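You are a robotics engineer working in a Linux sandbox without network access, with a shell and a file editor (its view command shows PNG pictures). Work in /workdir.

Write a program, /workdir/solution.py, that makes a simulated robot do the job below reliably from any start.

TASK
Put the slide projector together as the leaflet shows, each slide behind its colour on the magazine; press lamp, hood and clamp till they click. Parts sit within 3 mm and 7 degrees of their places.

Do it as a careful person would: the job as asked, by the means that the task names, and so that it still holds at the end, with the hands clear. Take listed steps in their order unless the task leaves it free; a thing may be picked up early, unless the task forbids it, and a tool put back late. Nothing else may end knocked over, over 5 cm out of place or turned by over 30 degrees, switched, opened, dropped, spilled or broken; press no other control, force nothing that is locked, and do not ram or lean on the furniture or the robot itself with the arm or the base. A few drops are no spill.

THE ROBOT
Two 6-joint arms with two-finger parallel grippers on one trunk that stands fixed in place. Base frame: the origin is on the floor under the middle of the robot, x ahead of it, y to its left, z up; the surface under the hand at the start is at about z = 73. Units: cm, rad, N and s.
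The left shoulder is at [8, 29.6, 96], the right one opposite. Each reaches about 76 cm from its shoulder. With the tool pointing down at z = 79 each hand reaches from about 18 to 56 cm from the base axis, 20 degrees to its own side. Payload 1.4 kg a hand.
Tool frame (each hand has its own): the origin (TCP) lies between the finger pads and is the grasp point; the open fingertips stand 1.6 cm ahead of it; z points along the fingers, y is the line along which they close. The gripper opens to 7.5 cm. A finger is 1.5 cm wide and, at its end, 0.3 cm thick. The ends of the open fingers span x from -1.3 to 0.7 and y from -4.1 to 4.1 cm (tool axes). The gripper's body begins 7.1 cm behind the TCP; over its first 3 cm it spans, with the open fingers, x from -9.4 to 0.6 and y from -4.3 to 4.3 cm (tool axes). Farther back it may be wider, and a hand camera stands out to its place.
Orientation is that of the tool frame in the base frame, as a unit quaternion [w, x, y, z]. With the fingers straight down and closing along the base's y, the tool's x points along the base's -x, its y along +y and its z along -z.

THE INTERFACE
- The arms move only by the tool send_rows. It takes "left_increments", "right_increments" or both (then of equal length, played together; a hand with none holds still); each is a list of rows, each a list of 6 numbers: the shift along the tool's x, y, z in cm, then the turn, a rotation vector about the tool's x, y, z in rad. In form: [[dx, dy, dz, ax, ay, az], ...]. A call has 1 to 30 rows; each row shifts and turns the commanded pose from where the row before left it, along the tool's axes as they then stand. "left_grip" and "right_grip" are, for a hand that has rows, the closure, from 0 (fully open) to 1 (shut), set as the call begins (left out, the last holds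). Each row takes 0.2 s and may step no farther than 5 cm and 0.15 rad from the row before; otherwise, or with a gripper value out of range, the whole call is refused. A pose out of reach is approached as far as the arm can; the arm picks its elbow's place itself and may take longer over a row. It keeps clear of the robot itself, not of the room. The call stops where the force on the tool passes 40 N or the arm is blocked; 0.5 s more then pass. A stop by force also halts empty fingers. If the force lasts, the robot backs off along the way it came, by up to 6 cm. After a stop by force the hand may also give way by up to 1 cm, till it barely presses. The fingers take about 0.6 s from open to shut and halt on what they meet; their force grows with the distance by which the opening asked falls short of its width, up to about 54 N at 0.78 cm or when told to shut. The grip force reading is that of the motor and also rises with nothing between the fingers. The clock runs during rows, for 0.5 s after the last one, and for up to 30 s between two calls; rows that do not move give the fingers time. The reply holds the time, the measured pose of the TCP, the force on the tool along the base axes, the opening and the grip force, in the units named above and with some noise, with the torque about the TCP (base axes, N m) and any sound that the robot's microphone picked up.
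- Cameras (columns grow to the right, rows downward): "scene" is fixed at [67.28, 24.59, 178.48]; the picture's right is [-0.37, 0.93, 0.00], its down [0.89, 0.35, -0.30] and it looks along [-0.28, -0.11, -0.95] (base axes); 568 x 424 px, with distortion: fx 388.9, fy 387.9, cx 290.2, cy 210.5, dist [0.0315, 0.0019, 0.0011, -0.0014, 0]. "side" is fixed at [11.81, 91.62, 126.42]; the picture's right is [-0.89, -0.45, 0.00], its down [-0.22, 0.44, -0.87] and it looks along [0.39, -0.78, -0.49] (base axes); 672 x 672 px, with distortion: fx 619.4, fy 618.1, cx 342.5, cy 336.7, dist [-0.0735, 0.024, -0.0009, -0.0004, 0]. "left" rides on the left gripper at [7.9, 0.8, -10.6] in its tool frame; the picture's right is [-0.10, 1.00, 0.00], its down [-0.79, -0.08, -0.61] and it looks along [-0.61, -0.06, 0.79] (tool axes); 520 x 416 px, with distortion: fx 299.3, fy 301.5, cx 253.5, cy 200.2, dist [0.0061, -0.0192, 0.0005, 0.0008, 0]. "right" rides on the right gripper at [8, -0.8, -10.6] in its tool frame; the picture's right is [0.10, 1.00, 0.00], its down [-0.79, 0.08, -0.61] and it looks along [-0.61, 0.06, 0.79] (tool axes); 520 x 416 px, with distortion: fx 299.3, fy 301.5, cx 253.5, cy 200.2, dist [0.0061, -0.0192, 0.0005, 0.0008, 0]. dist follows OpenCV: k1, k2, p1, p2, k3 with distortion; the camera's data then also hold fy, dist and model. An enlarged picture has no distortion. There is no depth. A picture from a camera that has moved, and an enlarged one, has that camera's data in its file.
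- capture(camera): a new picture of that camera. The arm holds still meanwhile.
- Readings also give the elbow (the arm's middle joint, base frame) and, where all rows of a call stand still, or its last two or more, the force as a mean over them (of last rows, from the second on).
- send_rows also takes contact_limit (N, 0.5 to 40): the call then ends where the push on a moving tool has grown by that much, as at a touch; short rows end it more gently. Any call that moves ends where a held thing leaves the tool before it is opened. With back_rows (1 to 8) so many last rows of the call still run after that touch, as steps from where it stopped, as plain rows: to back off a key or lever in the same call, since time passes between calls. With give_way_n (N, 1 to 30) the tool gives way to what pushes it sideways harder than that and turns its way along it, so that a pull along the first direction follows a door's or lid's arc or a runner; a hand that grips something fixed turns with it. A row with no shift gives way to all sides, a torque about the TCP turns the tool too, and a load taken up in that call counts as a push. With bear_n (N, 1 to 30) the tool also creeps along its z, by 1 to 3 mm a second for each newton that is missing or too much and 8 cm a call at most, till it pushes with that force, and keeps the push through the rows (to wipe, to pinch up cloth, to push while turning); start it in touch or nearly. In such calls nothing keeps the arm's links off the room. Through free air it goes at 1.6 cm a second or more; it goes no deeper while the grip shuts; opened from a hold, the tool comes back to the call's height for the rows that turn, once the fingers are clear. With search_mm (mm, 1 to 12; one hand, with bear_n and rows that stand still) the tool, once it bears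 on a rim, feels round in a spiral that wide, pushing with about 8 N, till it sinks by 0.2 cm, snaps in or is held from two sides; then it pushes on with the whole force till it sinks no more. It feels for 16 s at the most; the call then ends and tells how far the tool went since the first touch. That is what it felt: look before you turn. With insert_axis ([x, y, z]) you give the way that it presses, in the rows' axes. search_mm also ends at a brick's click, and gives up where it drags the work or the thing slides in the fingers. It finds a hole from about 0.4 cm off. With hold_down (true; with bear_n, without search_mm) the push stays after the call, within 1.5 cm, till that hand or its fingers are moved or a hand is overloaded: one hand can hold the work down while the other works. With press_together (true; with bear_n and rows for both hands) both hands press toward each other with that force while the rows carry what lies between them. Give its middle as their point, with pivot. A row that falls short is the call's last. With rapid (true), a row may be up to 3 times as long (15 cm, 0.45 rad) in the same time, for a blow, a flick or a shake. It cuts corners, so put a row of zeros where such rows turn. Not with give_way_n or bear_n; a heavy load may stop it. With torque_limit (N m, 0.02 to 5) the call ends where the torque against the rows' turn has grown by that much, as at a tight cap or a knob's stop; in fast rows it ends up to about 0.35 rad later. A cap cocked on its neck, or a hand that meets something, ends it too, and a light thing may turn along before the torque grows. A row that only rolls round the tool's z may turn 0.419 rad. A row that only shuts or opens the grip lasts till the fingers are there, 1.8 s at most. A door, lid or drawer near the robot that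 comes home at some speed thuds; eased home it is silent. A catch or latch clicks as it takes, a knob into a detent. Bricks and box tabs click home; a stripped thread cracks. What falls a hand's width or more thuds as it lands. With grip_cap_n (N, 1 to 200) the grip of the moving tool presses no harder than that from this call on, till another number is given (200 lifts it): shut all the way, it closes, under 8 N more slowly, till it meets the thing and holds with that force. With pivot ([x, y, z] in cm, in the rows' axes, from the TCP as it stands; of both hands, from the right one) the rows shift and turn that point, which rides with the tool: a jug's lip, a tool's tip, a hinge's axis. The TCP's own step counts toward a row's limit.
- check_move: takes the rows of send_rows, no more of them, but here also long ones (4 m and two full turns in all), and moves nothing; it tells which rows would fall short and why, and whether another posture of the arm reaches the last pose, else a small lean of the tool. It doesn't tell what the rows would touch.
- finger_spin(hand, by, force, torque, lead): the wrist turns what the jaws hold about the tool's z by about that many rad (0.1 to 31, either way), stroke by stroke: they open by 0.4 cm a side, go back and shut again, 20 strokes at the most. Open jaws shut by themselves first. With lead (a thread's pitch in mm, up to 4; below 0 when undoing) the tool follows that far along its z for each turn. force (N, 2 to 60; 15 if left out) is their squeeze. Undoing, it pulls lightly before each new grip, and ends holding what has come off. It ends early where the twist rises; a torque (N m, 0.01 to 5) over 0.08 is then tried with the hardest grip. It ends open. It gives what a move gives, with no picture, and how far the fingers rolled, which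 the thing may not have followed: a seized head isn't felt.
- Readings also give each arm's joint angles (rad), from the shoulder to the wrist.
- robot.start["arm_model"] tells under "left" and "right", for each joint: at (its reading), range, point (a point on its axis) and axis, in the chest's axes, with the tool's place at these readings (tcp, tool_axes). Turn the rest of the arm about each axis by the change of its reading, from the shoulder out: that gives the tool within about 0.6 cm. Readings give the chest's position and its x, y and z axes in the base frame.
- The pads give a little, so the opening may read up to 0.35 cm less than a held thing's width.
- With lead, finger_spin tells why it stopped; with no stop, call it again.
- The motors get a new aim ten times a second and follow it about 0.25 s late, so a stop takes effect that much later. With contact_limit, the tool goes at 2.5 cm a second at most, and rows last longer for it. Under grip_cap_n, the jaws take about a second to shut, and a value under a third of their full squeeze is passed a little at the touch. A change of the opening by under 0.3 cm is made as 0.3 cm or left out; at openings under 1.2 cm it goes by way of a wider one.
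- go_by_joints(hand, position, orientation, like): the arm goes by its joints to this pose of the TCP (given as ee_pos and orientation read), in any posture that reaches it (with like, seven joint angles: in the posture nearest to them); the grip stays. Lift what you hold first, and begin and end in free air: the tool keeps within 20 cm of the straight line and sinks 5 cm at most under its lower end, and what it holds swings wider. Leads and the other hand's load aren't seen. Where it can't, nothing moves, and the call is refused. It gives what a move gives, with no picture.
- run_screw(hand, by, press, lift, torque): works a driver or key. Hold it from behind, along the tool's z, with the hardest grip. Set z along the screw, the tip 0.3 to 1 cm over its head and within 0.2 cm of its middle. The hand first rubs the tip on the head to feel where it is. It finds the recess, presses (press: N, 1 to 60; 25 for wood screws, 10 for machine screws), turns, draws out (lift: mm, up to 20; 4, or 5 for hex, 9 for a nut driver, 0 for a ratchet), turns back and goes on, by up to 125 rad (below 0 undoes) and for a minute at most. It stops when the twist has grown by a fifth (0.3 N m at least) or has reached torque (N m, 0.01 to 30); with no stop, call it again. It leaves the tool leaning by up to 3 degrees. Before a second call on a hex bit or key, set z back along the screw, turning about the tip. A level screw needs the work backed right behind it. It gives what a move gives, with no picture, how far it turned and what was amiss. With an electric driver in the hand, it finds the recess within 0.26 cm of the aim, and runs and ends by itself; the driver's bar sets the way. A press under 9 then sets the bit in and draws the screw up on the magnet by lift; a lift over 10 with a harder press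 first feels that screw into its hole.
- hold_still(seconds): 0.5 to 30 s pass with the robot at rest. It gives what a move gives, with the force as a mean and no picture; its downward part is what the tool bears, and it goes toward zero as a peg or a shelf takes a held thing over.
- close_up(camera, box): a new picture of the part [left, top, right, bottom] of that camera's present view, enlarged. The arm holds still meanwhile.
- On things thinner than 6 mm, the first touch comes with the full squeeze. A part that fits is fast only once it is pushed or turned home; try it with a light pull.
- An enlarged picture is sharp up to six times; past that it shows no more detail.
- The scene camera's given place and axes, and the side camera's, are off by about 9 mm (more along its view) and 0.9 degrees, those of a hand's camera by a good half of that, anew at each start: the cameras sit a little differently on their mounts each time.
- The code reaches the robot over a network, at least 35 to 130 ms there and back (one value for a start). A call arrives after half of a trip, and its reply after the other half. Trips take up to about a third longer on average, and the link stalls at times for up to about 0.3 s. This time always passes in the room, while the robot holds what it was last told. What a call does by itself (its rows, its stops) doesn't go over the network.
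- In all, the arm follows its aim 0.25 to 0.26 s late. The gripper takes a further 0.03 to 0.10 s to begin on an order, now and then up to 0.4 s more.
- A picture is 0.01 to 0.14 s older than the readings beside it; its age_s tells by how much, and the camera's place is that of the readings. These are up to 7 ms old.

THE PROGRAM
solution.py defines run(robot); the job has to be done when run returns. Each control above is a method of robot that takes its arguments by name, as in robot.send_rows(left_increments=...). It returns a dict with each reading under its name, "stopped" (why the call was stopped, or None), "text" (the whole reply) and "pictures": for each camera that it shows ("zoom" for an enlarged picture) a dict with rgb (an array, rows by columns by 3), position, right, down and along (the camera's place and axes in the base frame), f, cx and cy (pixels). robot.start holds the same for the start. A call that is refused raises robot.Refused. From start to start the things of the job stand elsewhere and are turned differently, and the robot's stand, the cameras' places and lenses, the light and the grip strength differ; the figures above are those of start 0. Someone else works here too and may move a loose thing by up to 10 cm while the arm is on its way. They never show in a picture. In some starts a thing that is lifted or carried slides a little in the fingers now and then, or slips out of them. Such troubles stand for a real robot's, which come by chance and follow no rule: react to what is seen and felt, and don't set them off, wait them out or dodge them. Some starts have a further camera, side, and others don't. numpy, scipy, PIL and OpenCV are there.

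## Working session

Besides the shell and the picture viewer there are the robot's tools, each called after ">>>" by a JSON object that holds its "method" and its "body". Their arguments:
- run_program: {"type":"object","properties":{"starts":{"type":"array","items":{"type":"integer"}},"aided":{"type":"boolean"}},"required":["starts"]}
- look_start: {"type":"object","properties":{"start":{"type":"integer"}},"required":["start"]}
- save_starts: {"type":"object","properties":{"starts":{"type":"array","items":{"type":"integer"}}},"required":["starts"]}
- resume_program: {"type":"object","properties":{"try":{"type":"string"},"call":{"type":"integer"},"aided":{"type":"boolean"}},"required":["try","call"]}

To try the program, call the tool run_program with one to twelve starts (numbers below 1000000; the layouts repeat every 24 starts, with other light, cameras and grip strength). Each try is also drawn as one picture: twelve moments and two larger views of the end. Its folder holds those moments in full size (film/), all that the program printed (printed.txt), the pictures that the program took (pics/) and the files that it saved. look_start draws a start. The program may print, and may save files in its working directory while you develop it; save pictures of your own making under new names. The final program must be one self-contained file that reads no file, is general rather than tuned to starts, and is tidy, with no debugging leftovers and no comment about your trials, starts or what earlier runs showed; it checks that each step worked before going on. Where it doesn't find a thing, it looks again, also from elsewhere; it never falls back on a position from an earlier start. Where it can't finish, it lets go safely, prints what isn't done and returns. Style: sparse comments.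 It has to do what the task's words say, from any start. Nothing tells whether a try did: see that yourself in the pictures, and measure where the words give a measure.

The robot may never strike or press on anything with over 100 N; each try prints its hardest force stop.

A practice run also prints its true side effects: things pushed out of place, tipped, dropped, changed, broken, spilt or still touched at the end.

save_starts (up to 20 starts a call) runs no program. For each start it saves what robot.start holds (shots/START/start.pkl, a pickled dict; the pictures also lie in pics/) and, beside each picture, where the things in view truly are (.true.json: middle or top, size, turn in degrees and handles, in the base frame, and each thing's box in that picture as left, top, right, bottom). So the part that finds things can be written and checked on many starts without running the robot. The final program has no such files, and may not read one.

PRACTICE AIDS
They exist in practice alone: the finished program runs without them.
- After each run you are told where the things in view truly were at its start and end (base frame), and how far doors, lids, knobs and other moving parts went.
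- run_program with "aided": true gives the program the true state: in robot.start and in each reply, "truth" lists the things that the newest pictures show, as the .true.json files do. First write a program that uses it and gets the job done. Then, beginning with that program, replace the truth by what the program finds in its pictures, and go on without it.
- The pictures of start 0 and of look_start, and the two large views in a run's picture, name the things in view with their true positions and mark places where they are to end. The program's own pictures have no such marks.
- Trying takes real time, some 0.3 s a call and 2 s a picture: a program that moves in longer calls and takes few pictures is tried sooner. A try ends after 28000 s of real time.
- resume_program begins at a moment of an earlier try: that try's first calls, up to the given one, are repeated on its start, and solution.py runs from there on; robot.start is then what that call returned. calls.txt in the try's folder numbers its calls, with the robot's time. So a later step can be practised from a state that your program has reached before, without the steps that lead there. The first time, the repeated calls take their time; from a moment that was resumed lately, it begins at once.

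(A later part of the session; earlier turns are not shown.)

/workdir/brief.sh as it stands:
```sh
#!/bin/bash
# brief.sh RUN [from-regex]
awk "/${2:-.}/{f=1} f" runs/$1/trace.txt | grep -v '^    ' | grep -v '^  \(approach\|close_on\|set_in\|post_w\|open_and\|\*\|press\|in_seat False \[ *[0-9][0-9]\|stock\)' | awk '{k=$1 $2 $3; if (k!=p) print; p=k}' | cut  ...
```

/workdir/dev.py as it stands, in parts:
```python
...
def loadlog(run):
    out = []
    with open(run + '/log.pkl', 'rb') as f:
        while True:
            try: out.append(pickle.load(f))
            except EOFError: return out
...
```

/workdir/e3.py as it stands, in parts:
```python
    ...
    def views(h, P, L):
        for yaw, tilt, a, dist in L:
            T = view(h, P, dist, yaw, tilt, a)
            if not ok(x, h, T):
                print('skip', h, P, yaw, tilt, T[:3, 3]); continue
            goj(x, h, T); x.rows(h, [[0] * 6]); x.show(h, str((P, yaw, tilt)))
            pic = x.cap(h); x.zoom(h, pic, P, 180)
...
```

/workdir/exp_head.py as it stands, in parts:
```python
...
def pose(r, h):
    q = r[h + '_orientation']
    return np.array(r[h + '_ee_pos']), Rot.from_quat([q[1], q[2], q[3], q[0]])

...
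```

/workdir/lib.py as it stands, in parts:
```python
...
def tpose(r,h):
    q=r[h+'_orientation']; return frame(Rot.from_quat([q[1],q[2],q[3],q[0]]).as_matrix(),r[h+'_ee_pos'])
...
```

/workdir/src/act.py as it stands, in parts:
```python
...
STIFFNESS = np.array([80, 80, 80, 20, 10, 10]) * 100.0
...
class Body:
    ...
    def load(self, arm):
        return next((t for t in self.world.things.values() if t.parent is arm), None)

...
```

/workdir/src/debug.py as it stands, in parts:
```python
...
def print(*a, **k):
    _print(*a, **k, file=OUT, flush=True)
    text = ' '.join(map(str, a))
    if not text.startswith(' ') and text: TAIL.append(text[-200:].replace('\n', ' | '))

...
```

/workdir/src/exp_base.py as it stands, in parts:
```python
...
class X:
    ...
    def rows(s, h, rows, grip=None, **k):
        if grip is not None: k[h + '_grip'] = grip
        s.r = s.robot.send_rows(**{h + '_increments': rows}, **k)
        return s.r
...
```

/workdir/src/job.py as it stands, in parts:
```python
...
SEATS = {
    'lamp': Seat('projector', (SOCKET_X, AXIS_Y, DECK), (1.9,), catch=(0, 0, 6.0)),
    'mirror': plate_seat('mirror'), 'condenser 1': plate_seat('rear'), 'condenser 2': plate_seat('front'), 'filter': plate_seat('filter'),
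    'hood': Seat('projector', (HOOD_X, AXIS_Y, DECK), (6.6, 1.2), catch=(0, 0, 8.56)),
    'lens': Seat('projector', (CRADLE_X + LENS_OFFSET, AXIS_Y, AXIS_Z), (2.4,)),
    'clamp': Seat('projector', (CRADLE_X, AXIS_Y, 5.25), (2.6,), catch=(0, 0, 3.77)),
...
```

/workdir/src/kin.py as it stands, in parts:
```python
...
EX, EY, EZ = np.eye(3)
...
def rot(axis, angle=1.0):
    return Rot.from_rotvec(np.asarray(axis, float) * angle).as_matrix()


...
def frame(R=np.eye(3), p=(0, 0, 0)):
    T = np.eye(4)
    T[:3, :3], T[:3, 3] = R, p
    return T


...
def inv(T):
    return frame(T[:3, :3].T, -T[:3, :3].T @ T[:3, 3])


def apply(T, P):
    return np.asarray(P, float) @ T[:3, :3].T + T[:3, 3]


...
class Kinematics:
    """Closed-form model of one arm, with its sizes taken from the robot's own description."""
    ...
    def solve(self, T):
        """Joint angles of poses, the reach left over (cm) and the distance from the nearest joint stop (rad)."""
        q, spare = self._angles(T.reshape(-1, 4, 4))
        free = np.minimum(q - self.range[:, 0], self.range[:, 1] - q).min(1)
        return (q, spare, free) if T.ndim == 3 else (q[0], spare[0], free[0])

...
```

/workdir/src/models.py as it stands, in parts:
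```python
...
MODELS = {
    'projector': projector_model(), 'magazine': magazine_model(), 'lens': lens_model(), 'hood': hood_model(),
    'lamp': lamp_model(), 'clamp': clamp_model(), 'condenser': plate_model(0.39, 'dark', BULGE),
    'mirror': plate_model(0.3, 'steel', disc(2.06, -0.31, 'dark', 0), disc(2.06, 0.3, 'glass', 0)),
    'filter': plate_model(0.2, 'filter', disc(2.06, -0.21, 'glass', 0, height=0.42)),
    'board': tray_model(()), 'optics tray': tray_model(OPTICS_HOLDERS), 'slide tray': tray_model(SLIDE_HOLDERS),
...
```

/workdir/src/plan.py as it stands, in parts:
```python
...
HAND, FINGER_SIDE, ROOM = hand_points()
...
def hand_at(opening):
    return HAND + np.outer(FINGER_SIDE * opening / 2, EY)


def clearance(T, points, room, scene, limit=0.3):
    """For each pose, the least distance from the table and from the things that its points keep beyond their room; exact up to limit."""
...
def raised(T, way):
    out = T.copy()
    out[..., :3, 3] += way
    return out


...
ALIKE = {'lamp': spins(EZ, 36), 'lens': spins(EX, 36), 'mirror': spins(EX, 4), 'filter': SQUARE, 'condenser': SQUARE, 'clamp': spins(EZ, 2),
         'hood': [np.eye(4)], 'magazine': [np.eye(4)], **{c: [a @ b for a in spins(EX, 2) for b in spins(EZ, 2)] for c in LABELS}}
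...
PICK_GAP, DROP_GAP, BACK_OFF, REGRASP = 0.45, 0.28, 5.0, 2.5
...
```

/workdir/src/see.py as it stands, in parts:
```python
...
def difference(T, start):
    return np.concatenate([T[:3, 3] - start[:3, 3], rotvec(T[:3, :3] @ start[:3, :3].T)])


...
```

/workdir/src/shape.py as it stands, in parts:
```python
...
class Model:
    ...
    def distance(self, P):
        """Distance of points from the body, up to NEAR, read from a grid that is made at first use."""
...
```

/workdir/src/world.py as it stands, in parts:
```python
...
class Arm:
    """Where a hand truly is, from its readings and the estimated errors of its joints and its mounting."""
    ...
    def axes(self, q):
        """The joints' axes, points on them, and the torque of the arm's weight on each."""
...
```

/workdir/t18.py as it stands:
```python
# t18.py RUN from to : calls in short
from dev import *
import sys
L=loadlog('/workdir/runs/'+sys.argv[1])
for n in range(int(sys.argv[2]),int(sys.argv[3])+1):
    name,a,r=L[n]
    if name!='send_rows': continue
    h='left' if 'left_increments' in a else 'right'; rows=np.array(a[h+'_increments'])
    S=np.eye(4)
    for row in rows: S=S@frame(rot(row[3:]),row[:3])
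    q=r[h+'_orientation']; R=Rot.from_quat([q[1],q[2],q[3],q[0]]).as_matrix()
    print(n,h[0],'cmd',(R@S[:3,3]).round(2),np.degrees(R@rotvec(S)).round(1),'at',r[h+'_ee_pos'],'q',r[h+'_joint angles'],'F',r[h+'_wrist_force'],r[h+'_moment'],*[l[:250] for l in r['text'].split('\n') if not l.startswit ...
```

```bash
cd /workdir && cat > t19.py <<'E'
# tracks the true command (never re-synced) and shows where the reading leaves it
from lib import *
import sys
for run in sys.argv[1:]:
    L=loadlog('/workdir/runs/'+run); s=L[0][2]
    kin={h:Kinematics(s['arm_model'][h],np.array(s['chest position'])) for h in ('left','right')}
    aim={h:tpose(s,h) for h in kin}; off={h:np.zeros(6) for h in kin}
    print(run, 'range',kin['left'].range.round(2).tolist() if run==sys.argv[1] else '')
    least=9
    for n,(name,a,r) in enumerate(L):
        if name!='send_rows': continue
        h='left' if 'left_increments' in a else 'right'; sp=[]
        for row in a[h+'_increments']: aim[h]=aim[h]@frame(rot(np.array(row[3:])),row[:3]); sp.append(kin[h].solve(aim[h])[1:])
        T=tpose(r,h); q,spare,free=kin[h].solve(T); d=kin[h].solve(aim[h])[0]-q; least=min(least,spare)
        e=difference(aim[h],T); F=np.linalg.norm(r[h+'_wrist_force'])
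        note=[l[:150] for l in r['text'].split('\n') if not l.startswith(('left_','right_','clock','chest','heard')) and not 'joints allow' in l]
        if r['stopped'] or 'out of reach' in r['text']: print('  ',n,'reset',note); aim[h]=T
        elif np.linalg.norm(e[:3])>0.9 and F<4:
            print('  ',n,h[0],e[:3].round(2),np.degrees(e[3:]).round(1),f'spare {spare:.2f} cmd min {np.min(sp,0).round(2)} F{F:.0f}',note); aim[h]=T
    print('  least spare',round(least,2))
E
python t19.py 022_start55 022_start53 022_start52 022_start57 | cut -c1-230 | head -60
```

```text
022_start55 range [[-2.58, 3.02], [-1.54, 2.06], [0.03, 3.05], [-1.54, 1.54], [0.03, 3.11], [-2.06, 2.06]]
   219 l [0.74 0.05 1.56] [ 0.6 -2.2 -0.1] spare 3.75 cmd min [3.63 0.96] F2 []
   220 l [-0.46 -0.16 -1.16] [-0.6  1.5 -0.3] spare 3.84 cmd min [3.8  0.98] F2 []
   268 l [-0.39 -0.36 -0.8 ] [0.  1.1 0.1] spare 7.50 cmd min [7.21 0.33] F1 []
   286 r [ 0.39 -0.01  1.02] [ 0.3 -0.9 -0.2] spare 2.86 cmd min [2.7  0.24] F2 []
   292 r [-0.34 -0.01 -0.92] [-0.2  0.6  0.3] spare 5.08 cmd min [3.03 0.45] F3 []
   307 l [ 0.61 -0.42  1.79] [-1.3 -1.8 -0. ] spare 4.74 cmd min [4.71 1.02] F3 []
   314 l [-0.34  0.22 -1.1 ] [1.2 0.9 0.2] spare 5.32 cmd min [3.34 0.68] F2 []
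   353 l [ 0.34 -0.29  0.96] [-1.2 -0.4 -0.1] spare 4.12 cmd min [4.06 0.9 ] F1 []
   359 l [-0.24  0.31 -1.06] [1.3 0.8 0.2] spare 4.42 cmd min [2.51 0.66] F1 []
   377 l [ 0.16 -0.08  1.  ] [-1.  -0.7  0. ] spare 3.72 cmd min [3.95 0.9 ] F1 []
   383 l [-0.28  0.28 -1.04] [ 1.2  0.7 -0.1] spare 3.87 cmd min [2.07 0.63] F3 []
   388 l [-0.31  0.13 -0.89] [-0.   0.8  0.2] spare 4.09 cmd min [4.03 0.95] F2 []
   390 l [ 0.08 -0.36  0.83] [-0.5 -0.6 -0.4] spare 4.00 cmd min [3.96 0.94] F3 []
   399 l [ 0.42 -0.11  0.92] [-0.8 -0.8  0.1] spare 3.66 cmd min [3.65 0.89] F2 []
   400 reset ['stopped in row 7 (left hand): the held thing left the tool; the commanded pose is now the measured one']
   444 l [ 0.41 -0.25  0.81] [-1.3 -1.2  0.1] spare 2.92 cmd min [3.09 0.87] F2 []
   518 r [0.05 0.32 0.85] [ 0.3 -1.  -0. ] spare 9.16 cmd min [9.2  1.11] F1 []
   529 r [-0.57 -0.2  -0.89] [-0.5  2.2  0.1] spare 21.69 cmd min [21.27  0.91] F2 []
   535 l [-0.2   0.16 -1.25] [ 1.   1.  -0.3] spare 4.62 cmd min [4.63 0.47] F1 []
   541 l [-0.46  0.42 -1.43] [1.6 0.6 0. ] spare 4.74 cmd min [4.73 0.96] F3 []
   542 l [ 0.42 -0.39  1.66] [-1.3 -1.1 -0.1] spare 4.58 cmd min [4.46 0.98] F4 []
   607 r [0.21 0.04 0.95] [ 0.9 -1.4 -0.2] spare 22.61 cmd min [22.72  0.78] F2 []
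   613 r [-0.26 -0.21 -1.06] [-0.3  0.5 -0.1] spare 3.49 cmd min [3.11 0.9 ] F4 []
   634 l [-1.4   0.9  -2.74] [2.1 4.8 0.5] spare 4.39 cmd min [4.25 0.32] F3 []
   639 l [ 1.33 -0.48  2.48] [-1.9 -4.1 -0.1] spare 4.55 cmd min [4.45 0.34] F3 []
   651 r [0.24 0.08 0.95] [-0.  -0.8 -0. ] spare 3.78 cmd min [3.76 0.48] F1 []
   664 r [-0.23  0.01 -1.22] [-0.1  0.7  0.1] spare 3.68 cmd min [3.38 0.08] F2 []
   669 r [-0.18  0.14  1.05] [ 0.4 -0.3 -0. ] spare 1.98 cmd min [1.91 0.09] F1 []
   694 r [-0.23 -0.5  -1.6 ] [-1.3  1.2 -0. ] spare 4.00 cmd min [3.57 0.77] F3 []
   698 r [0.24 0.32 1.55] [ 1.1 -0.9  0. ] spare 3.70 cmd min [3.37 0.76] F2 []
   752 r [-0.05 -0.16 -1.35] [-0.6  0.4  0.2] spare 4.56 cmd min [4.19 0.8 ] F4 []
   753 r [-0.74 -0.71  0.64] [-1.3  1.6 -0.2] spare 4.50 cmd min [4.38 0.79] F2 []
   754 r [0.76 0.74 0.67] [ 1.8 -1.9  0.2] spare 4.47 cmd min [4.4  0.87] F1 []
   780 r [-0.23 -0.22 -1.33] [-0.7  0.7 -0.1] spare 3.50 cmd min [3.18 0.75] F4 []
   781 r [-0.99 -0.77 -1.01] [-2.3  2.5 -0.2] spare 3.34 cmd min [3.28 0.73] F3 []
   782 r [1.03 0.87 2.68] [ 3.3 -3.4  0.3] spare 3.14 cmd min [2.96 0.77] F2 []
   785 r [-0.02  0.   -1.36] [-0.5  0.5  0.2] spare 3.65 cmd min [3.11 0.74] F3 []
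   786 r [-0.89 -0.63  0.69] [-1.2  1.4 -0.5] spare 3.42 cmd min [3.47 0.74] F1 []
   787 r [0.82 0.55 0.51] [ 1.4 -1.7  0.2] spare 3.41 cmd min [3.24 0.8 ] F1 []
   819 r [-0.1   0.17 -1.12] [-0.   0.1  0.1] spare 2.79 cmd min [2.5  0.72] F4 []
   822 r [-0.02 -0.04  1.17] [ 0.3 -0.1 -0. ] spare 2.71 cmd min [2.61 0.73] F1 []
   845 r [-0.02 -0.26 -1.36] [-0.9  0.1 -0.3] spare 5.26 cmd min [4.98 0.97] F2 []
   846 r [-0.94 -0.61  0.41] [-1.4  2.3 -0.1] spare 5.34 cmd min [5.09 0.94] F3 []
   847 r [1.02 0.64 0.92] [ 2.2 -2.6  0.1] spare 5.26 cmd min [5.29 1.04] F2 []
   871 r [-0.31 -0.14 -1.25] [-1.   0.8  0.1] spare 3.80 cmd min [3.37 0.86] F3 []
   875 r [0.25 0.23 1.32] [ 1.1 -1.1  0.1] spare 3.37 cmd min [3.21 0.85] F1 []
   878 r [-0.05 -0.09 -1.17] [-0.7  0.4 -0.1] spare 3.85 cmd min [3.34 0.85] F3 []
   879 r [-0.99 -0.66  0.22] [-1.2  2.2 -0.4] spare 3.72 cmd min [3.7  0.85] F1 []
   880 r [0.94 0.64 0.96] [ 1.7 -2.2  0.4] spare 3.72 cmd min [3.57 0.92] F3 []
   954 r [-0.33 -0.24 -1.19] [-0.5  1.1  0.1] spare 3.93 cmd min [2.85 0.73] F3 []
   955 r [0.35 0.3  1.35] [ 0.7 -1.3  0. ] spare 4.33 cmd min [3.84 0.87] F3 []
   961 r [-0.23 -0.06 -1.36] [-0.4  0.6  0.1] spare 4.54 cmd min [4.25 0.9 ] F2 []
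   962 r [-1.14 -0.83 -1.3 ] [-2.3  3.  -0.4] spare 4.38 cmd min [4.37 0.88] F4 []
   965 r [1.01 0.76 2.69] [ 2.8 -3.2  0.4] spare 4.23 cmd min [3.91 0.91] F1 []
   971 r [-0.22 -0.06 -1.29] [-0.5  0.7 -0.3] spare 4.52 cmd min [4.16 0.89] F4 []
   975 r [0.01 0.03 1.32] [ 0.2 -0.5  0.4] spare 4.07 cmd min [3.76 0.86] F2 []
   1002 r [-1.77 -0.66 -2.67] [-2.4  4.2 -0. ] spare 4.29 cmd min [4.54 0.89] F4 []
   1003 r [1.   0.67 2.72] [ 2.7 -3.5  0.1] spare 4.13 cmd min [3.95 0.91] F2 []
   1009 r [-0.18  0.02 -1.28] [-0.3  0.6  0.1] spare 4.52 cmd min [4.13 0.89] F3 []
```

```bash
cd /workdir && cat > t19.py <<'E'
# sag of the reading under the true command: arm weight share and weights of loads
from lib import *
import sys
KINDS={'hood':(2.75,3.0),'lens':(3.6,3.72),'mag':(0.8,0.88),'lamp':(2.05,2.15),'slide':(0.2,0.28)}
for run in sys.argv[1:]:
    L=loadlog('/workdir/runs/'+run); s=L[0][2]
    for h in ('left','right'): s['pictures'][h]['rgb']=np.zeros((416,520,3))
    arms={h:Arm(h,s) for h in ('left','right')}
    aim={h:tpose(s,h) for h in arms}; A=[];b=[]
    for n,(name,a,r) in enumerate(L):
        if name!='send_rows': continue
        h='left' if 'left_increments' in a else 'right'; rows=np.array(a[h+'_increments']); arm=arms[h]
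        for row in rows: aim[h]=aim[h]@frame(rot(row[3:]),row[:3])
        T=tpose(r,h)
        if r['stopped'] or 'out of reach' in r['text']: aim[h]=T; continue
        sz=np.linalg.norm(rows[:,3:],axis=1)
        if len(rows)<13 or not (np.linalg.norm(rows[-12:,:3].sum(0))<1.2 and sz[-12]>1.8*sz[-2]>0.001): continue
        q=arm.kin.solve(T)[0]; axes,points,torque=arm.axes(q); J=np.cross(axes,T[:3,3]-points)
        held=[lo<r[h+'_opening']<hi and r[h+'_grasp_force']>20 for lo,hi in KINDS.values()]
        A.append(np.column_stack([J.T@(torque*100/STIFFNESS),*[J.T@(-J[:,2]/STIFFNESS)*k for k in held]])); b.append(T[:3,3]-aim[h][:3,3])
    A=np.vstack(A); b=np.concatenate(b); x=np.linalg.lstsq(A,b,rcond=None)[0]
    print(run,len(b)//3,'arm share %.3f'%x[0],dict(zip(KINDS,x[1:].round(2).tolist())),'rms',b.std().round(2),(b-A@x).std().round(2))
E
python t19.py 022_start{48,49,50,52,55,56,57,58,60} | cut -c1-230
```

```text
022_start48 88 arm share 0.015 {'hood': 1.65, 'lens': 0.36, 'mag': -0.0, 'lamp': 0.35, 'slide': 0.34} rms 0.17 0.15
022_start49 100 arm share 0.024 {'hood': 1.34, 'lens': -0.01, 'mag': 0.0, 'lamp': -0.04, 'slide': 0.13} rms 0.34 0.29
022_start50 94 arm share 0.003 {'hood': 1.26, 'lens': 1.15, 'mag': 0.0, 'lamp': 0.45, 'slide': -0.27} rms 0.18 0.15
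022_start52 91 arm share -0.005 {'hood': 1.02, 'lens': 1.23, 'mag': 0.0, 'lamp': 0.26, 'slide': 0.13} rms 0.2 0.15
022_start55 265 arm share 0.000 {'hood': 1.33, 'lens': 0.87, 'mag': 1.13, 'lamp': -0.08, 'slide': -1.39} rms 0.77 0.73
022_start56 81 arm share 0.006 {'hood': 1.46, 'lens': 0.56, 'mag': 0.0, 'lamp': 0.26, 'slide': 0.38} rms 0.23 0.18
022_start57 152 arm share -0.013 {'hood': 1.91, 'lens': 0.75, 'mag': -0.0, 'lamp': 0.44, 'slide': 0.88} rms 0.41 0.4
022_start58 111 arm share 0.013 {'hood': 0.31, 'lens': -0.0, 'mag': 0.0, 'lamp': -0.01, 'slide': -0.38} rms 0.29 0.28
022_start60 83 arm share 0.014 {'hood': 1.17, 'lens': 1.0, 'mag': 0.0, 'lamp': 0.37, 'slide': 0.02} rms 0.2 0.13
```

```bash
cd /workdir && sed -i 's/b.append(T\[:3,3\]-aim\[h\]\[:3,3\])/b.append(T[:3,3]-aim[h][:3,3]); N.append((n,h[0]))/; s/A=\[\];b=\[\]/A=[];b=[];N=[]/' t19.py && cat >> t19.py <<'E'
    if len(sys.argv)==2:
        e=np.linalg.norm((b-A@x*0).reshape(-1,3),axis=1)
        for h in 'lr': print(h,*[f'{n}:{v:.1f}' for (n,k),v in zip(N,e) if k==h and n<1100 and (v>0.45 or n%5==0)])
E
python t19.py 022_start55; python t19.py 022_start57;  python t19.py 022_start49; python t18.py 022_start55 399 401 | cut -c1-400
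```

```text
022_start55 265 arm share 0.000 {'hood': 1.33, 'lens': 0.87, 'mag': 1.13, 'lamp': -0.08, 'slide': -1.39} rms 0.77 0.73
l 55:0.2 65:0.1 115:0.1 125:0.1 130:0.2 165:0.1 190:0.1 215:0.1 241:0.9 244:1.0 245:1.0 246:0.9 250:0.6 253:0.6 254:0.6 255:0.6 265:0.4 267:0.5 303:0.5 305:0.5 315:0.8 318:0.6 319:0.7 320:0.8 327:0.6 329:0.5 338:0.7 341:0.6 348:0.6 350:0.6 351:0.5 360:0.8 363:0.8 364:0.8 365:0.5 372:0.5 374:0.5 375:0.5 384:0.6 387:0.6 395:0.6 397:0.5 429:0.6 432:0.7 441:0.5 451:0.6 454:0.7 455:0.8 456:0.6 541:2.0 560:0.3 562:0.5 581:0.5 583:0.6 584:0.5 630:0.6 921:0.5 923:0.5 924:0.7
r 293:0.5 480:0.5 501:0.5 503:0.6 515:0.3 525:0.5 614:0.8 617:0.5 661:0.7 688:0.5 695:2.6 697:2.7 698:0.6 723:0.7 753:1.1 778:0.6 779:0.6 781:2.5 782:0.7 786:1.2 795:0.4 797:0.5 807:0.6 810:0.7 812:2.5 813:0.7 816:0.7 817:0.6 818:0.8 820:1.2 841:0.5 844:0.6 846:1.5 855:0.5 857:0.5 867:0.6 870:0.6 872:2.9 873:1.2 874:3.0 875:0.6 942:0.5 944:0.5 955:0.7 958:0.6 959:0.8 960:0.7 962:2.8 963:1.2 964:2.8 965:0.8 968:0.8 969:0.9 970:0.9 972:2.9 973:1.2 974:2.9 975:0.9 978:0.8 980:2.8 981:1.2 982:2.9 983:1.0 986:1.0 987:1.1 988:1.2 990:3.1 991:1.6 992:3.2 993:1.2 996:1.3 997:1.4 998:1.4 1000:3.2 1001:1.7 1002:3.3 1003:1.4 1006:1.4 1007:1.4 1008:1.5 1010:3.3 1011:1.8 1012:3.4 1013:1.5 1016:1.5 1017:1.6 1018:1.6 1020:3.7 1021:1.6 1024:1.7 1025:1.8 1026:1.8 1028:3.7 1029:2.3 1030:3.7 1031:1.9 1034:2.0 1035:2.1 1036:2.2 1038:4.0 1039:2.7 1040:4.0 1041:1.9 1046:2.4 1047:3.9 1048:2.0 1052:3.8 1053:2.4 1054:3.9 1055:2.1 1058:2.3 1059:2.4 1060:2.4 1062:4.4 1063:3.0 1064:4.4 1072:0.7 1075:0.6 1076:0.6 1077:0.7 1079:2.3 1080:0.7 1083:0.6 1084:0.6 1085:0.6 1087:2.3 1088:0.6 1091:0.6 1092:0.6 1093:0.6 1095:2.3 1096:0.6
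022_start57 152 arm share -0.013 {'hood': 1.91, 'lens': 0.75, 'mag': -0.0, 'lamp': 0.44, 'slide': 0.88} rms 0.41 0.4
l 47:0.5 49:0.5 87:0.6 89:0.7 112:0.6 114:0.7 136:0.7 138:0.7 163:0.6 165:0.6 189:0.7 191:0.5 192:0.6 200:1.1 202:0.9 212:0.6 214:0.6 223:0.8 226:0.6 227:0.7 228:0.6 232:0.8 235:0.7 236:0.7 249:0.5 445:0.5 475:0.5 518:0.6 520:0.5 531:0.6 534:0.6 535:0.5 547:0.5 560:0.5 603:0.5 605:0.5 648:0.5 650:0.5 660:0.5 663:0.6 664:0.5 694:0.7 696:0.7 710:0.4 714:1.5 716:1.4 717:0.5 720:0.5 723:1.5 725:1.5 726:0.5 729:0.5 732:1.5 734:1.5 735:0.5 741:1.5 743:1.5 749:1.5 751:1.5 752:0.5 755:0.5 758:1.5 760:1.5 767:1.6 768:0.5 772:1.7 778:1.6 783:1.7 788:1.6 796:1.6
r 265:0.2 276:0.6 278:0.6 279:0.8 280:0.8 284:1.8 294:0.5 335:0.1 345:0.5 411:0.5 413:0.5 414:0.6 415:0.4 417:1.4 588:0.5 590:0.4 847:0.5 858:0.6
022_start49 100 arm share 0.024 {'hood': 1.34, 'lens': -0.01, 'mag': 0.0, 'lamp': -0.04, 'slide': 0.13} rms 0.34 0.29
l 60:0.2 75:0.2 123:0.5 150:0.2 160:0.3 185:0.5 186:0.6 194:0.5 195:0.6 219:0.5 232:0.5 234:0.7 235:0.6 244:1.0 247:0.8 248:1.1 249:1.1 253:0.9 256:1.1 266:0.5 268:0.6 441:0.8 443:0.8 444:0.7 455:0.5 458:0.6 459:0.5 472:0.8 474:0.7 475:0.8 486:0.5 489:0.5 557:0.7 559:0.7 570:0.6
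r 285:0.1 295:0.6 297:0.8 298:0.8 299:0.9 301:2.1 303:2.2 304:0.7 306:0.9 307:1.0 308:0.9 325:0.5 335:0.5 345:0.2 422:0.6 424:0.5 425:0.5 513:0.5 585:0.2 595:0.5 597:0.6 620:0.5
399 l cmd [ 0.13 -0.07  2.44] [-0.1 -0.2  0. ] at [48.41, -6.83, 78.26] q [0.773, 1.086, 0.0, 0.998, 0.648, 1.93, 0.672] F [-0.9, 0.5, -1.5] [0.04, -0.02, 0.01]
400 l cmd [-0.18  0.25  9.61] [1. 1. 0.] at [48.45, -6.8, 85.67] q [0.773, 1.011, 0.0, 0.843, 0.873, 1.93, 0.672] F [0.3, -0.3, 0.6] [0.03, 0.02, -0.01] stopped in row 7 (left hand): the held thing left the tool; the commanded pose is now the measured one
401 l cmd [-71.59 -10.32  25.91] [-8.5 13.6 74.3] at [14.32, 60.32, 101.55] q [-1.29, 0.079, 0.0, 1.592, 1.192, 1.588, -0.019] F [0.0, 1.1, 0.5] [0.04, -0.03, -0.02]
```

```bash
cd /workdir && sed -n '1030,1033p' runs/022_start55/calls.txt | cut -c1-400; cat > t20.py <<'E'
from lib import *
import sys
L=loadlog('/workdir/runs/'+sys.argv[1]); s=L[0][2]; h=sys.argv[2]; aim=tpose(s,h)
kin=Kinematics(s['arm_model'][h],np.array(s['chest position']))
for n,(name,a,r) in enumerate(L):
    if name!='send_rows' or h+'_increments' not in a: continue
    rows=np.array(a[h+'_increments'])
    for row in rows: aim=aim@frame(rot(row[3:]),row[:3])
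    T=tpose(r,h)
    if int(sys.argv[3])<=n<=int(sys.argv[4]): print(n,len(rows),(aim-T)[:3,3].round(2),np.degrees(difference(aim,T)[3:]).round(1),(1000*(kin.solve(aim)[0]-kin.solve(T)[0])).round(0),r[h+'_wrist_force'],r['stopped'] or '')
    if r['stopped'] or 'out of reach' in r['text']: aim=T
E
python t20.py 022_start55 right 1023 1048; python - <<'E'
import sys; sys.path.insert(0,'/workdir')
from dev import *
L=loadlog('/workdir/runs/022_start55'); print(L[1038][2]['text'][-900:]); print(L[1065][2]['text'][:300],L[1066][2]['text'][:300])
E
```

```text
1030 2321.4 s send_rows
1031 2326.1 s send_rows
1032 2326.4 s close_up
1033 2327.1 s close_up
1024 14 [-1.68  0.28  0.32] [0.8 1.8 0.6] [ 12. -46.  68.  -9. -24.  15.] [0.8, -0.2, -0.1] 
1025 14 [-1.75  0.31  0.28] [0.9 1.7 0.6] [ 13. -49.  78. -17. -24.  18.] [2.4, -0.8, 0.0] 
1026 14 [-1.78  0.35  0.14] [0.9 1.8 0.7] [ 14. -47.  79. -19. -25.  17.] [1.8, -0.3, -0.1] 
1027 16 [-1.91  0.31 -0.96] [0.3 2.4 0.8] [ 15. -24.  77. -25. -24.  15.] [1.2, -1.7, 4.6] 
1028 15 [-3.03 -0.53 -2.14] [-2.   5.2  0.4] [ 16. -14.  86.  17. -14.  18.] [-0.7, -2.3, 5.1] 
1029 16 [-1.9   0.32 -1.3 ] [0.2 2.3 0.8] [ 16. -20.  83. -35. -21.  16.] [0.9, -0.9, 5.0] 
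1030 15 [-3.   -0.55 -2.18] [-1.8  5.1  0.6] [ 15. -15.  90.  13. -17.  15.] [-0.8, -3.0, 4.6] 
1031 19 [-1.83  0.53  0.3 ] [1.2 1.9 1. ] [ 15. -46.  71. -13. -32.  17.] [2.1, -0.4, -0.1] 
1034 14 [-1.92  0.61  0.22] [1.2 2.1 1.1] [ 17. -45.  72. -14. -34.  18.] [1.7, -0.2, 1.1] 
1035 14 [-2.    0.61  0.29] [1.4 2.2 1.2] [ 16. -47.  74. -12. -38.  17.] [1.7, -1.3, -0.4] 
1036 14 [-2.07  0.65  0.17] [1.1 2.2 0.9] [ 19. -47.  78. -16. -31.  22.] [-1.3, -2.7, -1.1] 
1037 16 [-2.27  0.68 -0.91] [0.8 2.7 1.3] [ 21. -29.  86. -30. -34.  19.] [0.7, -0.8, 2.1] 
1038 15 [-3.37 -0.13 -2.19] [-1.4  5.9  1. ] [ 21. -11.  84.  21. -30.  21.] [1.1, -1.9, 3.9] 
1039 16 [-2.27  0.72 -1.36] [0.9 3.  1.3] [ 21. -19.  84. -36. -38.  21.] [0.8, -1.6, 5.7] 
1040 15 [-3.34 -0.14 -2.23] [-1.4  6.   1.1] [ 20.  -8.  79.  24. -33.  19.] [1.3, -1.1, 5.6] 
1041 19 [-1.83  0.4   0.12] [1.  2.  0.8] [ 14. -45.  75. -15. -29.  17.] [1.3, -0.5, -0.2] 
1044 15 [-2.    0.46 -0.88] [0.4 2.5 1.1] [ 17. -24.  73. -20. -27.  13.] [1.2, -0.8, 3.1] 
1045 15 [-3.14 -0.36 -2.23] [-1.8  5.4  0.9] [ 18. -11.  85.  18. -21.  15.] [1.6, -0.5, 4.6] 
1046 16 [-1.99  0.47 -1.33] [0.4 2.6 1. ] [ 18. -16.  76. -30. -26.  16.] [-2.5, -2.9, 4.5] 
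1047 15 [-3.13 -0.39 -2.33] [-1.8  5.5  0.8] [ 17.  -9.  84.  18. -21.  16.] [0.9, -0.3, 2.8] 
1048 19 [-1.89  0.54  0.43] [1.2 2.2 0.8] [ 15. -46.  65.  -4. -33.  20.] [4.3, 0.7, 0.0] 
clock: 2346.1
left_ee_pos: [32.43, 22.31, 104.73]
left_orientation: [0.227, 0.38, 0.893, -0.081]
left_wrist_force: [0.3, 0.8, 0.5]
left_moment: [-0.01, -0.02, 0.03]
left_opening: 7.46
left_grasp_force: 0.1
left_joint angles: [0.222, -0.211, 0.0, 1.766, 1.157, 1.335, -0.531]
left_elbow: [2.58, 30.8, 121.8]
right_ee_pos: [52.55, 2.64, 84.05]
right_orientation: [0.256, -0.542, 0.788, 0.137]
right_wrist_force: [1.1, -1.9, 3.9]
right_moment: [0.11, -0.16, -0.08]
right_opening: 0.24
right_grasp_force: 30.3
right_joint angles: [0.569, 0.937, 0.0, 1.07, 0.611, 1.288, -0.56]
right_elbow: [25.59, -17.49, 111.6]
right joints allow a turn about the tool's z of: [2.618, -1.396]
chest position: [-0.0, -0.0, 96.0]
chest axes: [[1.0, 0.0, 0.0], [0.0, 1.0, 0.0], [0.0, 0.0, 1.0]]
clock: 2430.5
left_ee_pos: [32.43, 22.31, 104.74]
left_orientation: [0.227, 0.38, 0.893, -0.081]
left_wrist_force: [0.6, 0.1, 0.2]
left_moment: [0.02, -0.02, 0.01]
left_opening: 7.46
left_grasp_force: 0.1
left_joint angles: [0.222, -0.211, 0.0, 1.765, 1.157, 1.335, -0.531]
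left_elbow: [2.58, 30.8, 1 clock: 2432.9
left_ee_pos: [32.43, 22.31, 104.74]
left_orientation: [0.227, 0.38, 0.893, -0.081]
left_wrist_force: [-0.8, 0.6, 0.3]
left_moment: [0.0, -0.02, 0.04]
left_opening: 7.46
left_grasp_force: 0.0
left_joint angles: [0.222, -0.211, 0.0, 1.765, 1.157, 1.335, -0.531]
left_elbow: [2.58, 30.8, 1
```

```bash
cd /workdir && python t20.py 022_start55 right 1058 1076;  python t20.py 022_start55 right 683 700; python t20.py 022_start57 left 40 50
```

```text
1058 14 [-2.22  0.51  0.2 ] [0.8 2.5 1. ] [ 19. -49.  77.  -5. -30.  19.] [1.1, -0.6, 1.1] 
1059 14 [-2.29  0.52  0.2 ] [1.  2.8 1.1] [ 18. -49.  77.  -3. -37.  20.] [2.2, -0.3, 0.4] 
1060 14 [-2.33  0.51  0.17] [1.  2.9 1.3] [ 18. -48.  76.  -1. -39.  17.] [2.3, -0.2, 0.9] 
1061 16 [-2.56  0.6  -0.96] [0.8 3.6 1.2] [ 21. -29.  83. -16. -41.  22.] [-2.4, -3.0, 2.2] 
1062 15 [-3.7  -0.23 -2.3 ] [-1.7  6.5  1. ] [ 23. -13.  88.  30. -30.  23.] [3.4, -0.5, 4.6] 
1063 16 [-2.59  0.59 -1.33] [0.6 3.6 1.3] [ 22. -23.  87. -24. -38.  22.] [1.6, -2.4, 3.3] 
1064 15 [-3.72 -0.27 -2.25] [-1.6  6.5  1. ] [ 22. -17.  95.  25. -32.  23.] [3.3, -0.8, 6.3] 
1065 4 [-2.28  0.56  0.02] [1.2 2.5 1.1] [ 19. -50.  89. -19. -36.  20.] [1.6, -1.5, -0.3] 
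1066 8 [-0.84  0.03  0.49] [ 1.  -0.4 -0.2] [  6. -66. 107. -61.  -4.  15.] [-0.6, -0.6, -0.7] 
1068 16 [-0.63 -0.19  0.41] [ 0.6 -1.3 -0.6] [  7. -46.  45. -21.  11.  15.] [0.7, 0.3, -0.6] 
1071 6 [-0.68 -0.01  0.14] [ 0.5 -1.  -0.7] [ 12. -32.  44. -27.  12.  21.] [0.2, 0.7, 1.2] 
1072 18 [-0.57  0.03  0.37] [ 0.5 -1.  -0.4] [ 10. -34.  37. -19.   9.  16.] [0.0, 0.2, -0.1] 
1075 14 [-0.46  0.11  0.39] [ 0.7 -1.1 -0.5] [ 10. -31.  33. -21.   8.  17.] [0.0, 0.0, 0.0] 
1076 14 [-0.54  0.04  0.35] [ 0.7 -1.2 -0.5] [ 10. -35.  41. -27.   8.  16.] [0.2, 0.3, 0.1] 
684 16 [-0.29  0.2   0.01] [-0.1  0.4  0.4] [  5.   5. -10.  12.  -5.  -1.] [1.8, 0.6, 0.4] 
687 5 [-0.19  0.33  0.3 ] [0.5 0.  0.5] [ 4. -4. -3.  1. -8. -1.] [-0.9, -0.8, -0.7] 
688 15 [-0.12  0.23  0.4 ] [ 0.4 -0.2  0. ] [ 4. -9.  3. -2. -2.  5.] [1.0, 0.7, 0.0] 
691 14 [-0.19  0.17  0.18] [ 0.5  0.2 -0. ] [ 2. -8.  9. -6. -6.  6.] [-1.3, -0.5, -1.1] 
692 14 [-0.25  0.12  0.14] [ 0.3  0.2 -0.2] [ 3. -9. 13. -7. -3.  8.] [-0.1, -0.5, -0.5] 
693 14 [-0.13  0.17  0.27] [ 0.5 -0.1 -0. ] [  2. -10.  10.  -8.  -4.   5.] [-0.3, 0.0, 0.4] 
694 16 [-0.4  -0.09 -1.03] [-0.6  0.7 -0. ] [  4.   9.  20. -14.   2.   4.] [-0.5, -2.0, 2.5] 
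695 14 [-1.33 -0.9  -2.09] [-2.9  3.1 -0.1] [ 5. 23. 22. 28.  6.  6.] [1.1, 0.8, 4.4] 
696 15 [-0.47 -0.2  -1.25] [-1.1  1.  -0.1] [ 4. 17. 11. -2.  5.  4.] [-1.5, -2.0, 4.4] 
697 14 [-1.32 -0.91 -2.12] [-2.9  2.8 -0.3] [ 6. 19. 33. 17.  9.  8.] [-0.6, -0.8, 4.2] 
698 19 [-0.14  0.25  0.52] [ 0.5 -0.2 -0. ] [  4. -11.   2.  -0.  -3.   6.] [2.0, 1.1, -0.6] 
43 18 [ 0.34 -0.18 -0.32] [ 0.4 -0.3 -0.4] [  6.  14.  -2. -19.   6.  -5.] [0.6, 0.3, 0.2] 
44 10 [ 0.37  0.   -0.32] [-0.1  0.  -0.4] [  0.  20. -23.   3.  -2.  -6.] [-2.1, -0.6, 0.2] 
46 10 [ 0.37 -0.18  0.09] [ 0.3 -1.1 -0.1] [  6.   1.   3. -22.   8.   2.] [0.6, -0.8, 0.3] 
47 20 [ 0.46 -0.18 -0.06] [ 0.2 -0.6 -0.4] [  4.   9.  -7. -17.   2.  -6.] [-0.4, 0.4, 0.6] 
49 21 [ 0.5  -0.07  0.02] [-0.  -0.4 -0.4] [  0.   9. -14.  -6.  -2.  -6.] [0.6, 0.5, 0.6] 
50 2 [ 0.49 -0.17  0.01] [-0.1 -0.7 -0.6] [  2.   6.  -7. -17.  -4.  -8.] [-0.6, -0.5, -1.2] 
```

```bash
cd /workdir && cat > t21.py <<'E'
from lib import *
import sys
def state(run,n):
    f=open(f'/workdir/runs/{run}/views.pkl','rb')
    while True:
        v=pickle.load(f)
        if v[0]>=n: return v
if __name__=='__main__':
  for n in (309,335,356,378,420,446):
    k,_,things,arms=state('022_start55',n); T,op=arms[0]; local=inv(T)@things['lens']
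    scene=[(MODELS[t.rstrip(' 12')],P) for t,P in things.items() if t!='lens']
    G=np.array([things['projector']@SEATS['lens'].pose@S@inv(local) for S in ALIKE['lens']])
    c=clearance(raised(G,0.2*EZ),hand_at(op+2*DROP_GAP),ROOM,scene); j=c.argmax(); H=hand_at(op+2*DROP_GAP)
    d=[(round(float((m.distance(apply(inv(P)@raised(G[j],.2*EZ),H))-ROOM).min()),2),t,H[(m.distance(apply(inv(P)@raised(G[j],.2*EZ),H))-ROOM).argmin()].round(1).tolist()) for (m,P),t in zip(scene,[t for t in things if t!='lens'])]
    print(k,op,inv(local)[:3,3].round(2),np.sort(c)[::-1][:4].round(2),sorted(d)[:2])
E
python t21.py; grep -n -A1 'plan_place L' runs/022_start55/trace.txt | grep set_in | sed -n 7,14p
```

```text
309 3.67 [-1.01  0.01 -0.89] [-0.13 -0.13 -0.13 -0.13] [(-0.18, 'hood', [8.7, 0.0, -10.6]), (-0.13, 'projector', [0.7, 2.5, 1.2])]
335 3.67 [-1.45  0.01 -0.96] [-0.13 -0.13 -0.13 -0.13] [(-0.33, 'hood', [8.7, 0.0, -10.6]), (-0.13, 'projector', [0.7, 2.1, 0.0])]
357 3.65 [-1.46  0.   -1.  ] [-0.13 -0.13 -0.13 -0.13] [(-0.15, 'hood', [8.7, 0.0, -10.6]), (-0.13, 'projector', [0.7, 2.1, 0.0])]
379 3.65 [-0.92  0.   -0.98] [-0.13 -0.13 -0.16 -0.16] [(-0.15, 'hood', [8.7, 0.0, -10.6]), (-0.13, 'projector', [0.7, 2.5, 1.2])]
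423 3.65 [-0.95  0.01  1.08] [-0.13 -0.13 -0.13 -0.13] [(-0.2, 'hood', [8.7, 0.0, -10.6]), (-0.13, 'projector', [0.4, -2.4, 1.6])]
446 3.65 [-0.72 -0.01  1.51] [ 0.16  0.    0.   -0.06] [(0.16, 'hood', [8.7, 0.0, -10.6]), (0.34, 'projector', [-0.3, -2.4, 1.6])]
407-  set_in (call 309)
441-  set_in (call 333)
473-  set_in (call 355)
507-  set_in (call 379)
563-  set_in (call 423)
596-  set_in (call 446)
```

```bash
cd /workdir && ./brief.sh 022_start57 '== green' | cut -c1-150 | head -70; ./brief.sh 022_start53 '== hood' | cut -c1-150 | head -24
```

```text
 == green (call 428, t=978.0)
  plan_pick L g=224 w=0.30 cost=0.36 skew=0 tilts 30>30  0.2s
  plan_place L g=0 w=0.25 cost=0.09 skew=0 tilts 0>28  0.2s
  in_seat True [ 0.04 -0.04  1.3 ] [-4.53 -0.02  2.83]
 == red (call 455, t=1040.4)
  plan_pick L g=218 w=0.30 cost=0.46 skew=0 tilts 7>7  0.3s
  plan_place L g=0 w=0.25 cost=0.00 skew=0 tilts 0>7  0.2s
  in_seat True [ 0.02 -0.01  0.7 ] [-3.    0.02  2.87]
 == white (call 484, t=1110.1)
  plan_pick R g=1186 w=5.00 cost=2.32 skew=0 tilts 37>37  0.3s
  plan_place R g=0 w=4.92 cost=0.24 skew=0 tilts 0>38  0.3s
  in_seat True [ 0.06 -0.01  0.79] [-1.51 -0.05  2.86]
 == blue (call 513, t=1189.5)
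  plan_pick L g=226 w=0.30 cost=1.00 skew=0 tilts 37>37  0.3s
  plan_place L g=0 w=0.25 cost=0.19 skew=0 tilts 0>38  0.3s
  in_seat True [ 0.06 -0.03  1.14] [-0.02  0.06  2.84]
 == yellow (call 543, t=1263.9)
  plan_pick L g=222 w=0.30 cost=0.57 skew=0 tilts 22>22  0.3s
  plan_place L g=0 w=0.25 cost=0.09 skew=0 tilts 0>23  0.2s
  in_seat True [ 0.05 -0.01  0.83] [1.51 0.05 2.87]
 == purple (call 571, t=1327.7)
  plan_pick R g=224 w=0.30 cost=0.84 skew=0 tilts 30>30  0.3s
  plan_place R g=0 w=0.25 cost=0.25 skew=0 tilts 0>29  0.2s
  in_seat True [ 0.08 -0.02  0.65] [2.93 0.04 2.86]
 == orange (call 599, t=1399.4)
  plan_pick L g=218 w=0.30 cost=0.34 skew=0 tilts 8>7  0.3s
  plan_place L g=0 w=0.25 cost=0.00 skew=0 tilts 0>7  0.2s
  in_seat True [0.04 0.   0.85] [4.5  0.04 2.88]
 == hood (call 627, t=1464.6)
  in_seat True [0.09 0.03 0.45] [-5.81  4.02  3.03]
 == lens (call 629, t=1464.6)
  in_seat True [ 0.05 -0.01  0.97] [9.   3.95 6.29]
 == clamp (call 631, t=1464.6)
  in_seat True [ 0.03 -0.06  3.2 ] [8.3  4.06 5.19]
 == magazine (call 635, t=1474.3)
  in_seat True [0.04 0.03 0.19] [ 1.02 -4.77  3.03]
 == green (call 637, t=1474.3)
  in_seat False [ 2.72  0.67 19.12] [-1.79  0.21  3.55]
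  plan_pick L g=1176 w=5.00 cost=2.32 skew=0 tilts 17>0  0.3s
  plan_place L g=0 w=4.94 cost=0.01 skew=0 tilts 0>9  0.2s
  in_seat True [ 0.11 -0.08  2.56] [-4.4  -0.06  2.8 ]
 == red (call 675, t=1557.9)
the red is not where it was
found red[42.9 25.4 76.4] missing []
  in_seat False [ 9.58 -2.53 87.51] [-12.57   0.18   0.34]
  plan_pick L g=2507 w=5.00 cost=9.69 skew=0 tilts 35>53 via [ 39.47 -22.67  76.28] up [0. 0. 1.] 1.0s
  plan_pick L g=2605 w=5.00 cost=5.07 skew=0 tilts 43>45  0.3s
  plan_place L g=0 w=4.92 cost=1.27 skew=0 tilts 0>45  0.2s
the red does not go in
  plan_place L g=0 w=4.92 cost=5.81 skew=0 tilts 0>52 via [ 39.4  -19.67  76.29] up [0. 0. 1.] 1.1s
the slide tray is not where it was
found missing []
  plan_place L g=0 w=4.92 cost=5.80 skew=0 tilts 0>52 via [ 39.39 -19.68  76.29] up [0. 0. 1.] 1.3s
the slide tray is not where it was
found red[ 39.4 -15.5  74.1] missing []
  plan_pick R g=2296 w=5.00 cost=9.25 skew=48 tilts 24>60  1.3s
  plan_pick R g=4009 w=5.00 cost=10.49 skew=0 tilts 16>0 via [ 47.   -16.    73.96] up [-1.  0.  0.] 1.4s
  plan_place R g=0 w=4.90 cost=7.59 skew=0 tilts 0>1 via [ 47.   -16.    73.96] up [-1.  0.  0.] 1.4s
  plan_pick R g=2296 w=5.00 cost=4.59 skew=0 tilts 30>60  0.3s
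  plan_place R g=0 w=4.90 cost=1.74 skew=0 tilts 0>61  0.3s
  in_seat True [ 0.05 -0.05  0.97] [-3.04  0.02  2.83]
 == white (call 871, t=2070.4)
  in_seat False [ 1.45 -0.05  0.65] [-0.05  0.03  2.82]
  plan_pick L g=216 w=0.30 cost=0.65 skew=0 tilts 0>0  0.3s
  plan_place L g=0 w=0.26 cost=0.00 skew=0 tilts 0>0  0.3s
  in_seat True [0.03 0.01 0.4 ] [-1.47  0.    2.88]
 == blue (call 905, t=2139.2)
  in_seat False [ 1.55 -0.09  1.52] [-1.55 -0.04  2.79]
  plan_pick L g=218 w=0.30 cost=0.97 skew=0 tilts 6>7  0.4s
the blue is not where it was
 == hood (call 221, t=425.8)
  plan_pick L g=658 w=2.90 cost=12.58 skew=-24 tilts 57>60 via [49. 56. 73.] up [0. 0. 1.] 0.6s
the left arm was held up
found missing []
  plan_place L g=0 w=3.00 cost=7.93 skew=0 tilts 0>56 via [47. 56. 73.] up [0. 0. 1.] 0.3s
  plan_pick L g=180 w=2.90 cost=3.21 skew=0 tilts 7>8 via [47. 56. 73.] up [0. 0. 1.] 0.3s
  plan_place L g=0 w=2.96 cost=3.75 skew=0 tilts 0>7 via [49. 56. 73.] up [0. 0. 1.] 0.3s
  plan_pick L g=55 w=2.90 cost=0.42 skew=0 tilts 23>22  0.0s
  plan_place L g=0 w=2.96 cost=0.16 skew=0 tilts 0>23  0.0s
  in_seat True [0.15 0.12 0.13] [-5.85  3.99  3.12]
  clicked True
  in_seat True [0.11 0.09 0.26] [-5.8   3.95  3.09]
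 == lens (call 326, t=639.5)
  plan_pick L g=0 w=3.82 cost=inf skew=0 tilts 0>0  0.5s
there is no way to take the lens
found missing []
  plan_pick L g=0 w=3.82 cost=inf skew=0 tilts 0>0  0.5s
there is no way to take the lens
found missing []
  plan_pick L g=0 w=3.82 cost=inf skew=0 tilts 0>0  0.4s
there is no way to take the lens
found missing []
  plan_pick L g=0 w=3.82 cost=inf skew=0 tilts 0>0  0.6s
there is no way to take the lens
```

```bash
cd /workdir && cat t4.py t6.py; python - <<'E'
import cv2,numpy as np
ims=[cv2.imread(f'/workdir/v/det{s}.png') for s in (5,13,20,22)]
print([i.shape for i in ims])
ims=[cv2.resize(i,(640,360),interpolation=cv2.INTER_AREA) for i in ims]
cv2.imwrite('/workdir/v/a.png',np.vstack([np.hstack(ims[:2]),np.hstack(ims[2:])]))
E
```

```text
from lib import *
import time
def world_of(s):
    D,out=pickle.load(open(f'v/det{s}.pkl','rb')); W=World(startof(s)); W.outline=out
    for n,T in D.items(): W.put(n,T,spread(.1,1))
    for n in ('mirror','filter',*LABELS): W[n].parent=Place(np.eye(4))
    return W
def seats(W):
    P=W['projector'].pose; M=P@shift(*WELL,DECK)
    return [(n,P@s.pose,s.stops) for n,s in SEATS.items()]+[(c,M@shift(1.5*(k-3),0,2.875),(2.7,)) for k,c in enumerate(LABELS)]
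def runplan(W,only=None):
    line=''; tot=0
    for n,G,stops in seats(W):
        t=W[n]; goal=Station(t.kind,[G@S for S in ALIKE[t.kind]],DROP_GAP,stops=stops)
        if n in LABELS[1:-1] or (only and n not in only): t.local=G; continue
        m=plan_pick(W,t,goal,0); tot+=min(m.cost,20)
        if np.isfinite(m.cost):
            k=m.first.best[m.a,m.g]
            if m.cost>3 or m.second is not goal: line+=f" {n[:4]}{'' if m.second is goal else '*'}{'~' if m.first.skews[k] else '!' if m.first.extra[k] else ''}{m.cost:.1f}"
        else: line+=f" {n[:4].upper()}:"+('s' if not np.isfinite(m.first.cost.min()) else '')+('g' if not np.isfinite(goal.cost.min()) else '')
        t.local=G
    return line,tot
if __name__=='__main__':
  for s in map(int,sys.argv[1:]):
        t0=time.time(); W=world_of(s); P=W['projector']
        X=float(os.environ.get('X',99)); edge=W.outline[:,0].min()
        d=0*max(X-P.local[0,3], edge+1-apply(P.pose,P.model.points)[:,0].min())
        P.local=shift(min(d,0),0,0)@P.local
        step=plan_pull(W,[]); txt=''
        if step is not None:
            h=plan_haul(W,step,0); txt=f"pull {step[:2]} {'LR'[h.a]} w={h.first.grasps.widths[h.g]} c={h.cost:.1f} tilt={np.degrees(np.arccos(-h.first.tool(h.a,h.g)[0][2,2])):.0f} |"
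            if np.isfinite(h.cost): P.local=raised(P.local,step)
        line,tot=runplan(W); print(s,f'x={P.local[0,3]:.0f}',txt,line,f'{time.time()-t0:.0f}s',flush=True)
from t4 import *
name=sys.argv[1]
for s in map(int,sys.argv[2:]):
    W=world_of(s); P=W['projector']
    X=float(os.environ.get('X',99)); edge=W.outline[:,0].min()
    d=max(X-P.local[0,3], edge+1-apply(P.pose,P.model.points)[:,0].min())
    P.local=shift(min(d,0),0,0)@P.local
    for n,G,stops in seats(W):
        t=W[n]
        if n==name: break
        t.local=G
    goal=Station(t.kind,[G@S for S in ALIKE[t.kind]],DROP_GAP,stops=stops)
    print(s,'at',t.centre,'axes z-comp',t.pose[2,:3],'yaw x,y,z',np.degrees(np.arctan2(t.pose[1,:3],t.pose[0,:3])).round())
    for k in range(3):
        m=plan_pick(W,t,goal,0)
        tilt=lambda st: np.degrees(np.arccos(-st.tool(m.a,m.g)[0][2,2]))
        print('   start n',np.isfinite(m.first.cost).sum(1),'goal n',np.isfinite(goal.cost).sum(1),f"{'LR'[m.a]} w={m.first.grasps.widths[m.g]} cost={m.cost:.1f} ({m.first.cost[m.a,m.g]:.1f}+{m.first.grasps.costs[m.g]:.1f}+{m.second.cost[m.a,m.g]:.1f}) tilts {tilt(m.first):.0f}>{tilt(m.second):.0f}",m.second.poses[0][:3,3],m.second.poses[0][2,:3])
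        if not np.isfinite(m.cost): print('   spots',np.array(free_spots(W,t,W.scene([t])))[:,:2].astype(int).tolist())
        if m.second is goal or not np.isfinite(m.cost): break
        t.local=m.second.poses[m.second.best[m.a,m.g]]
[(823, 879, 3), (851, 756, 3), (795, 907, 3), (938, 732, 3)]
```

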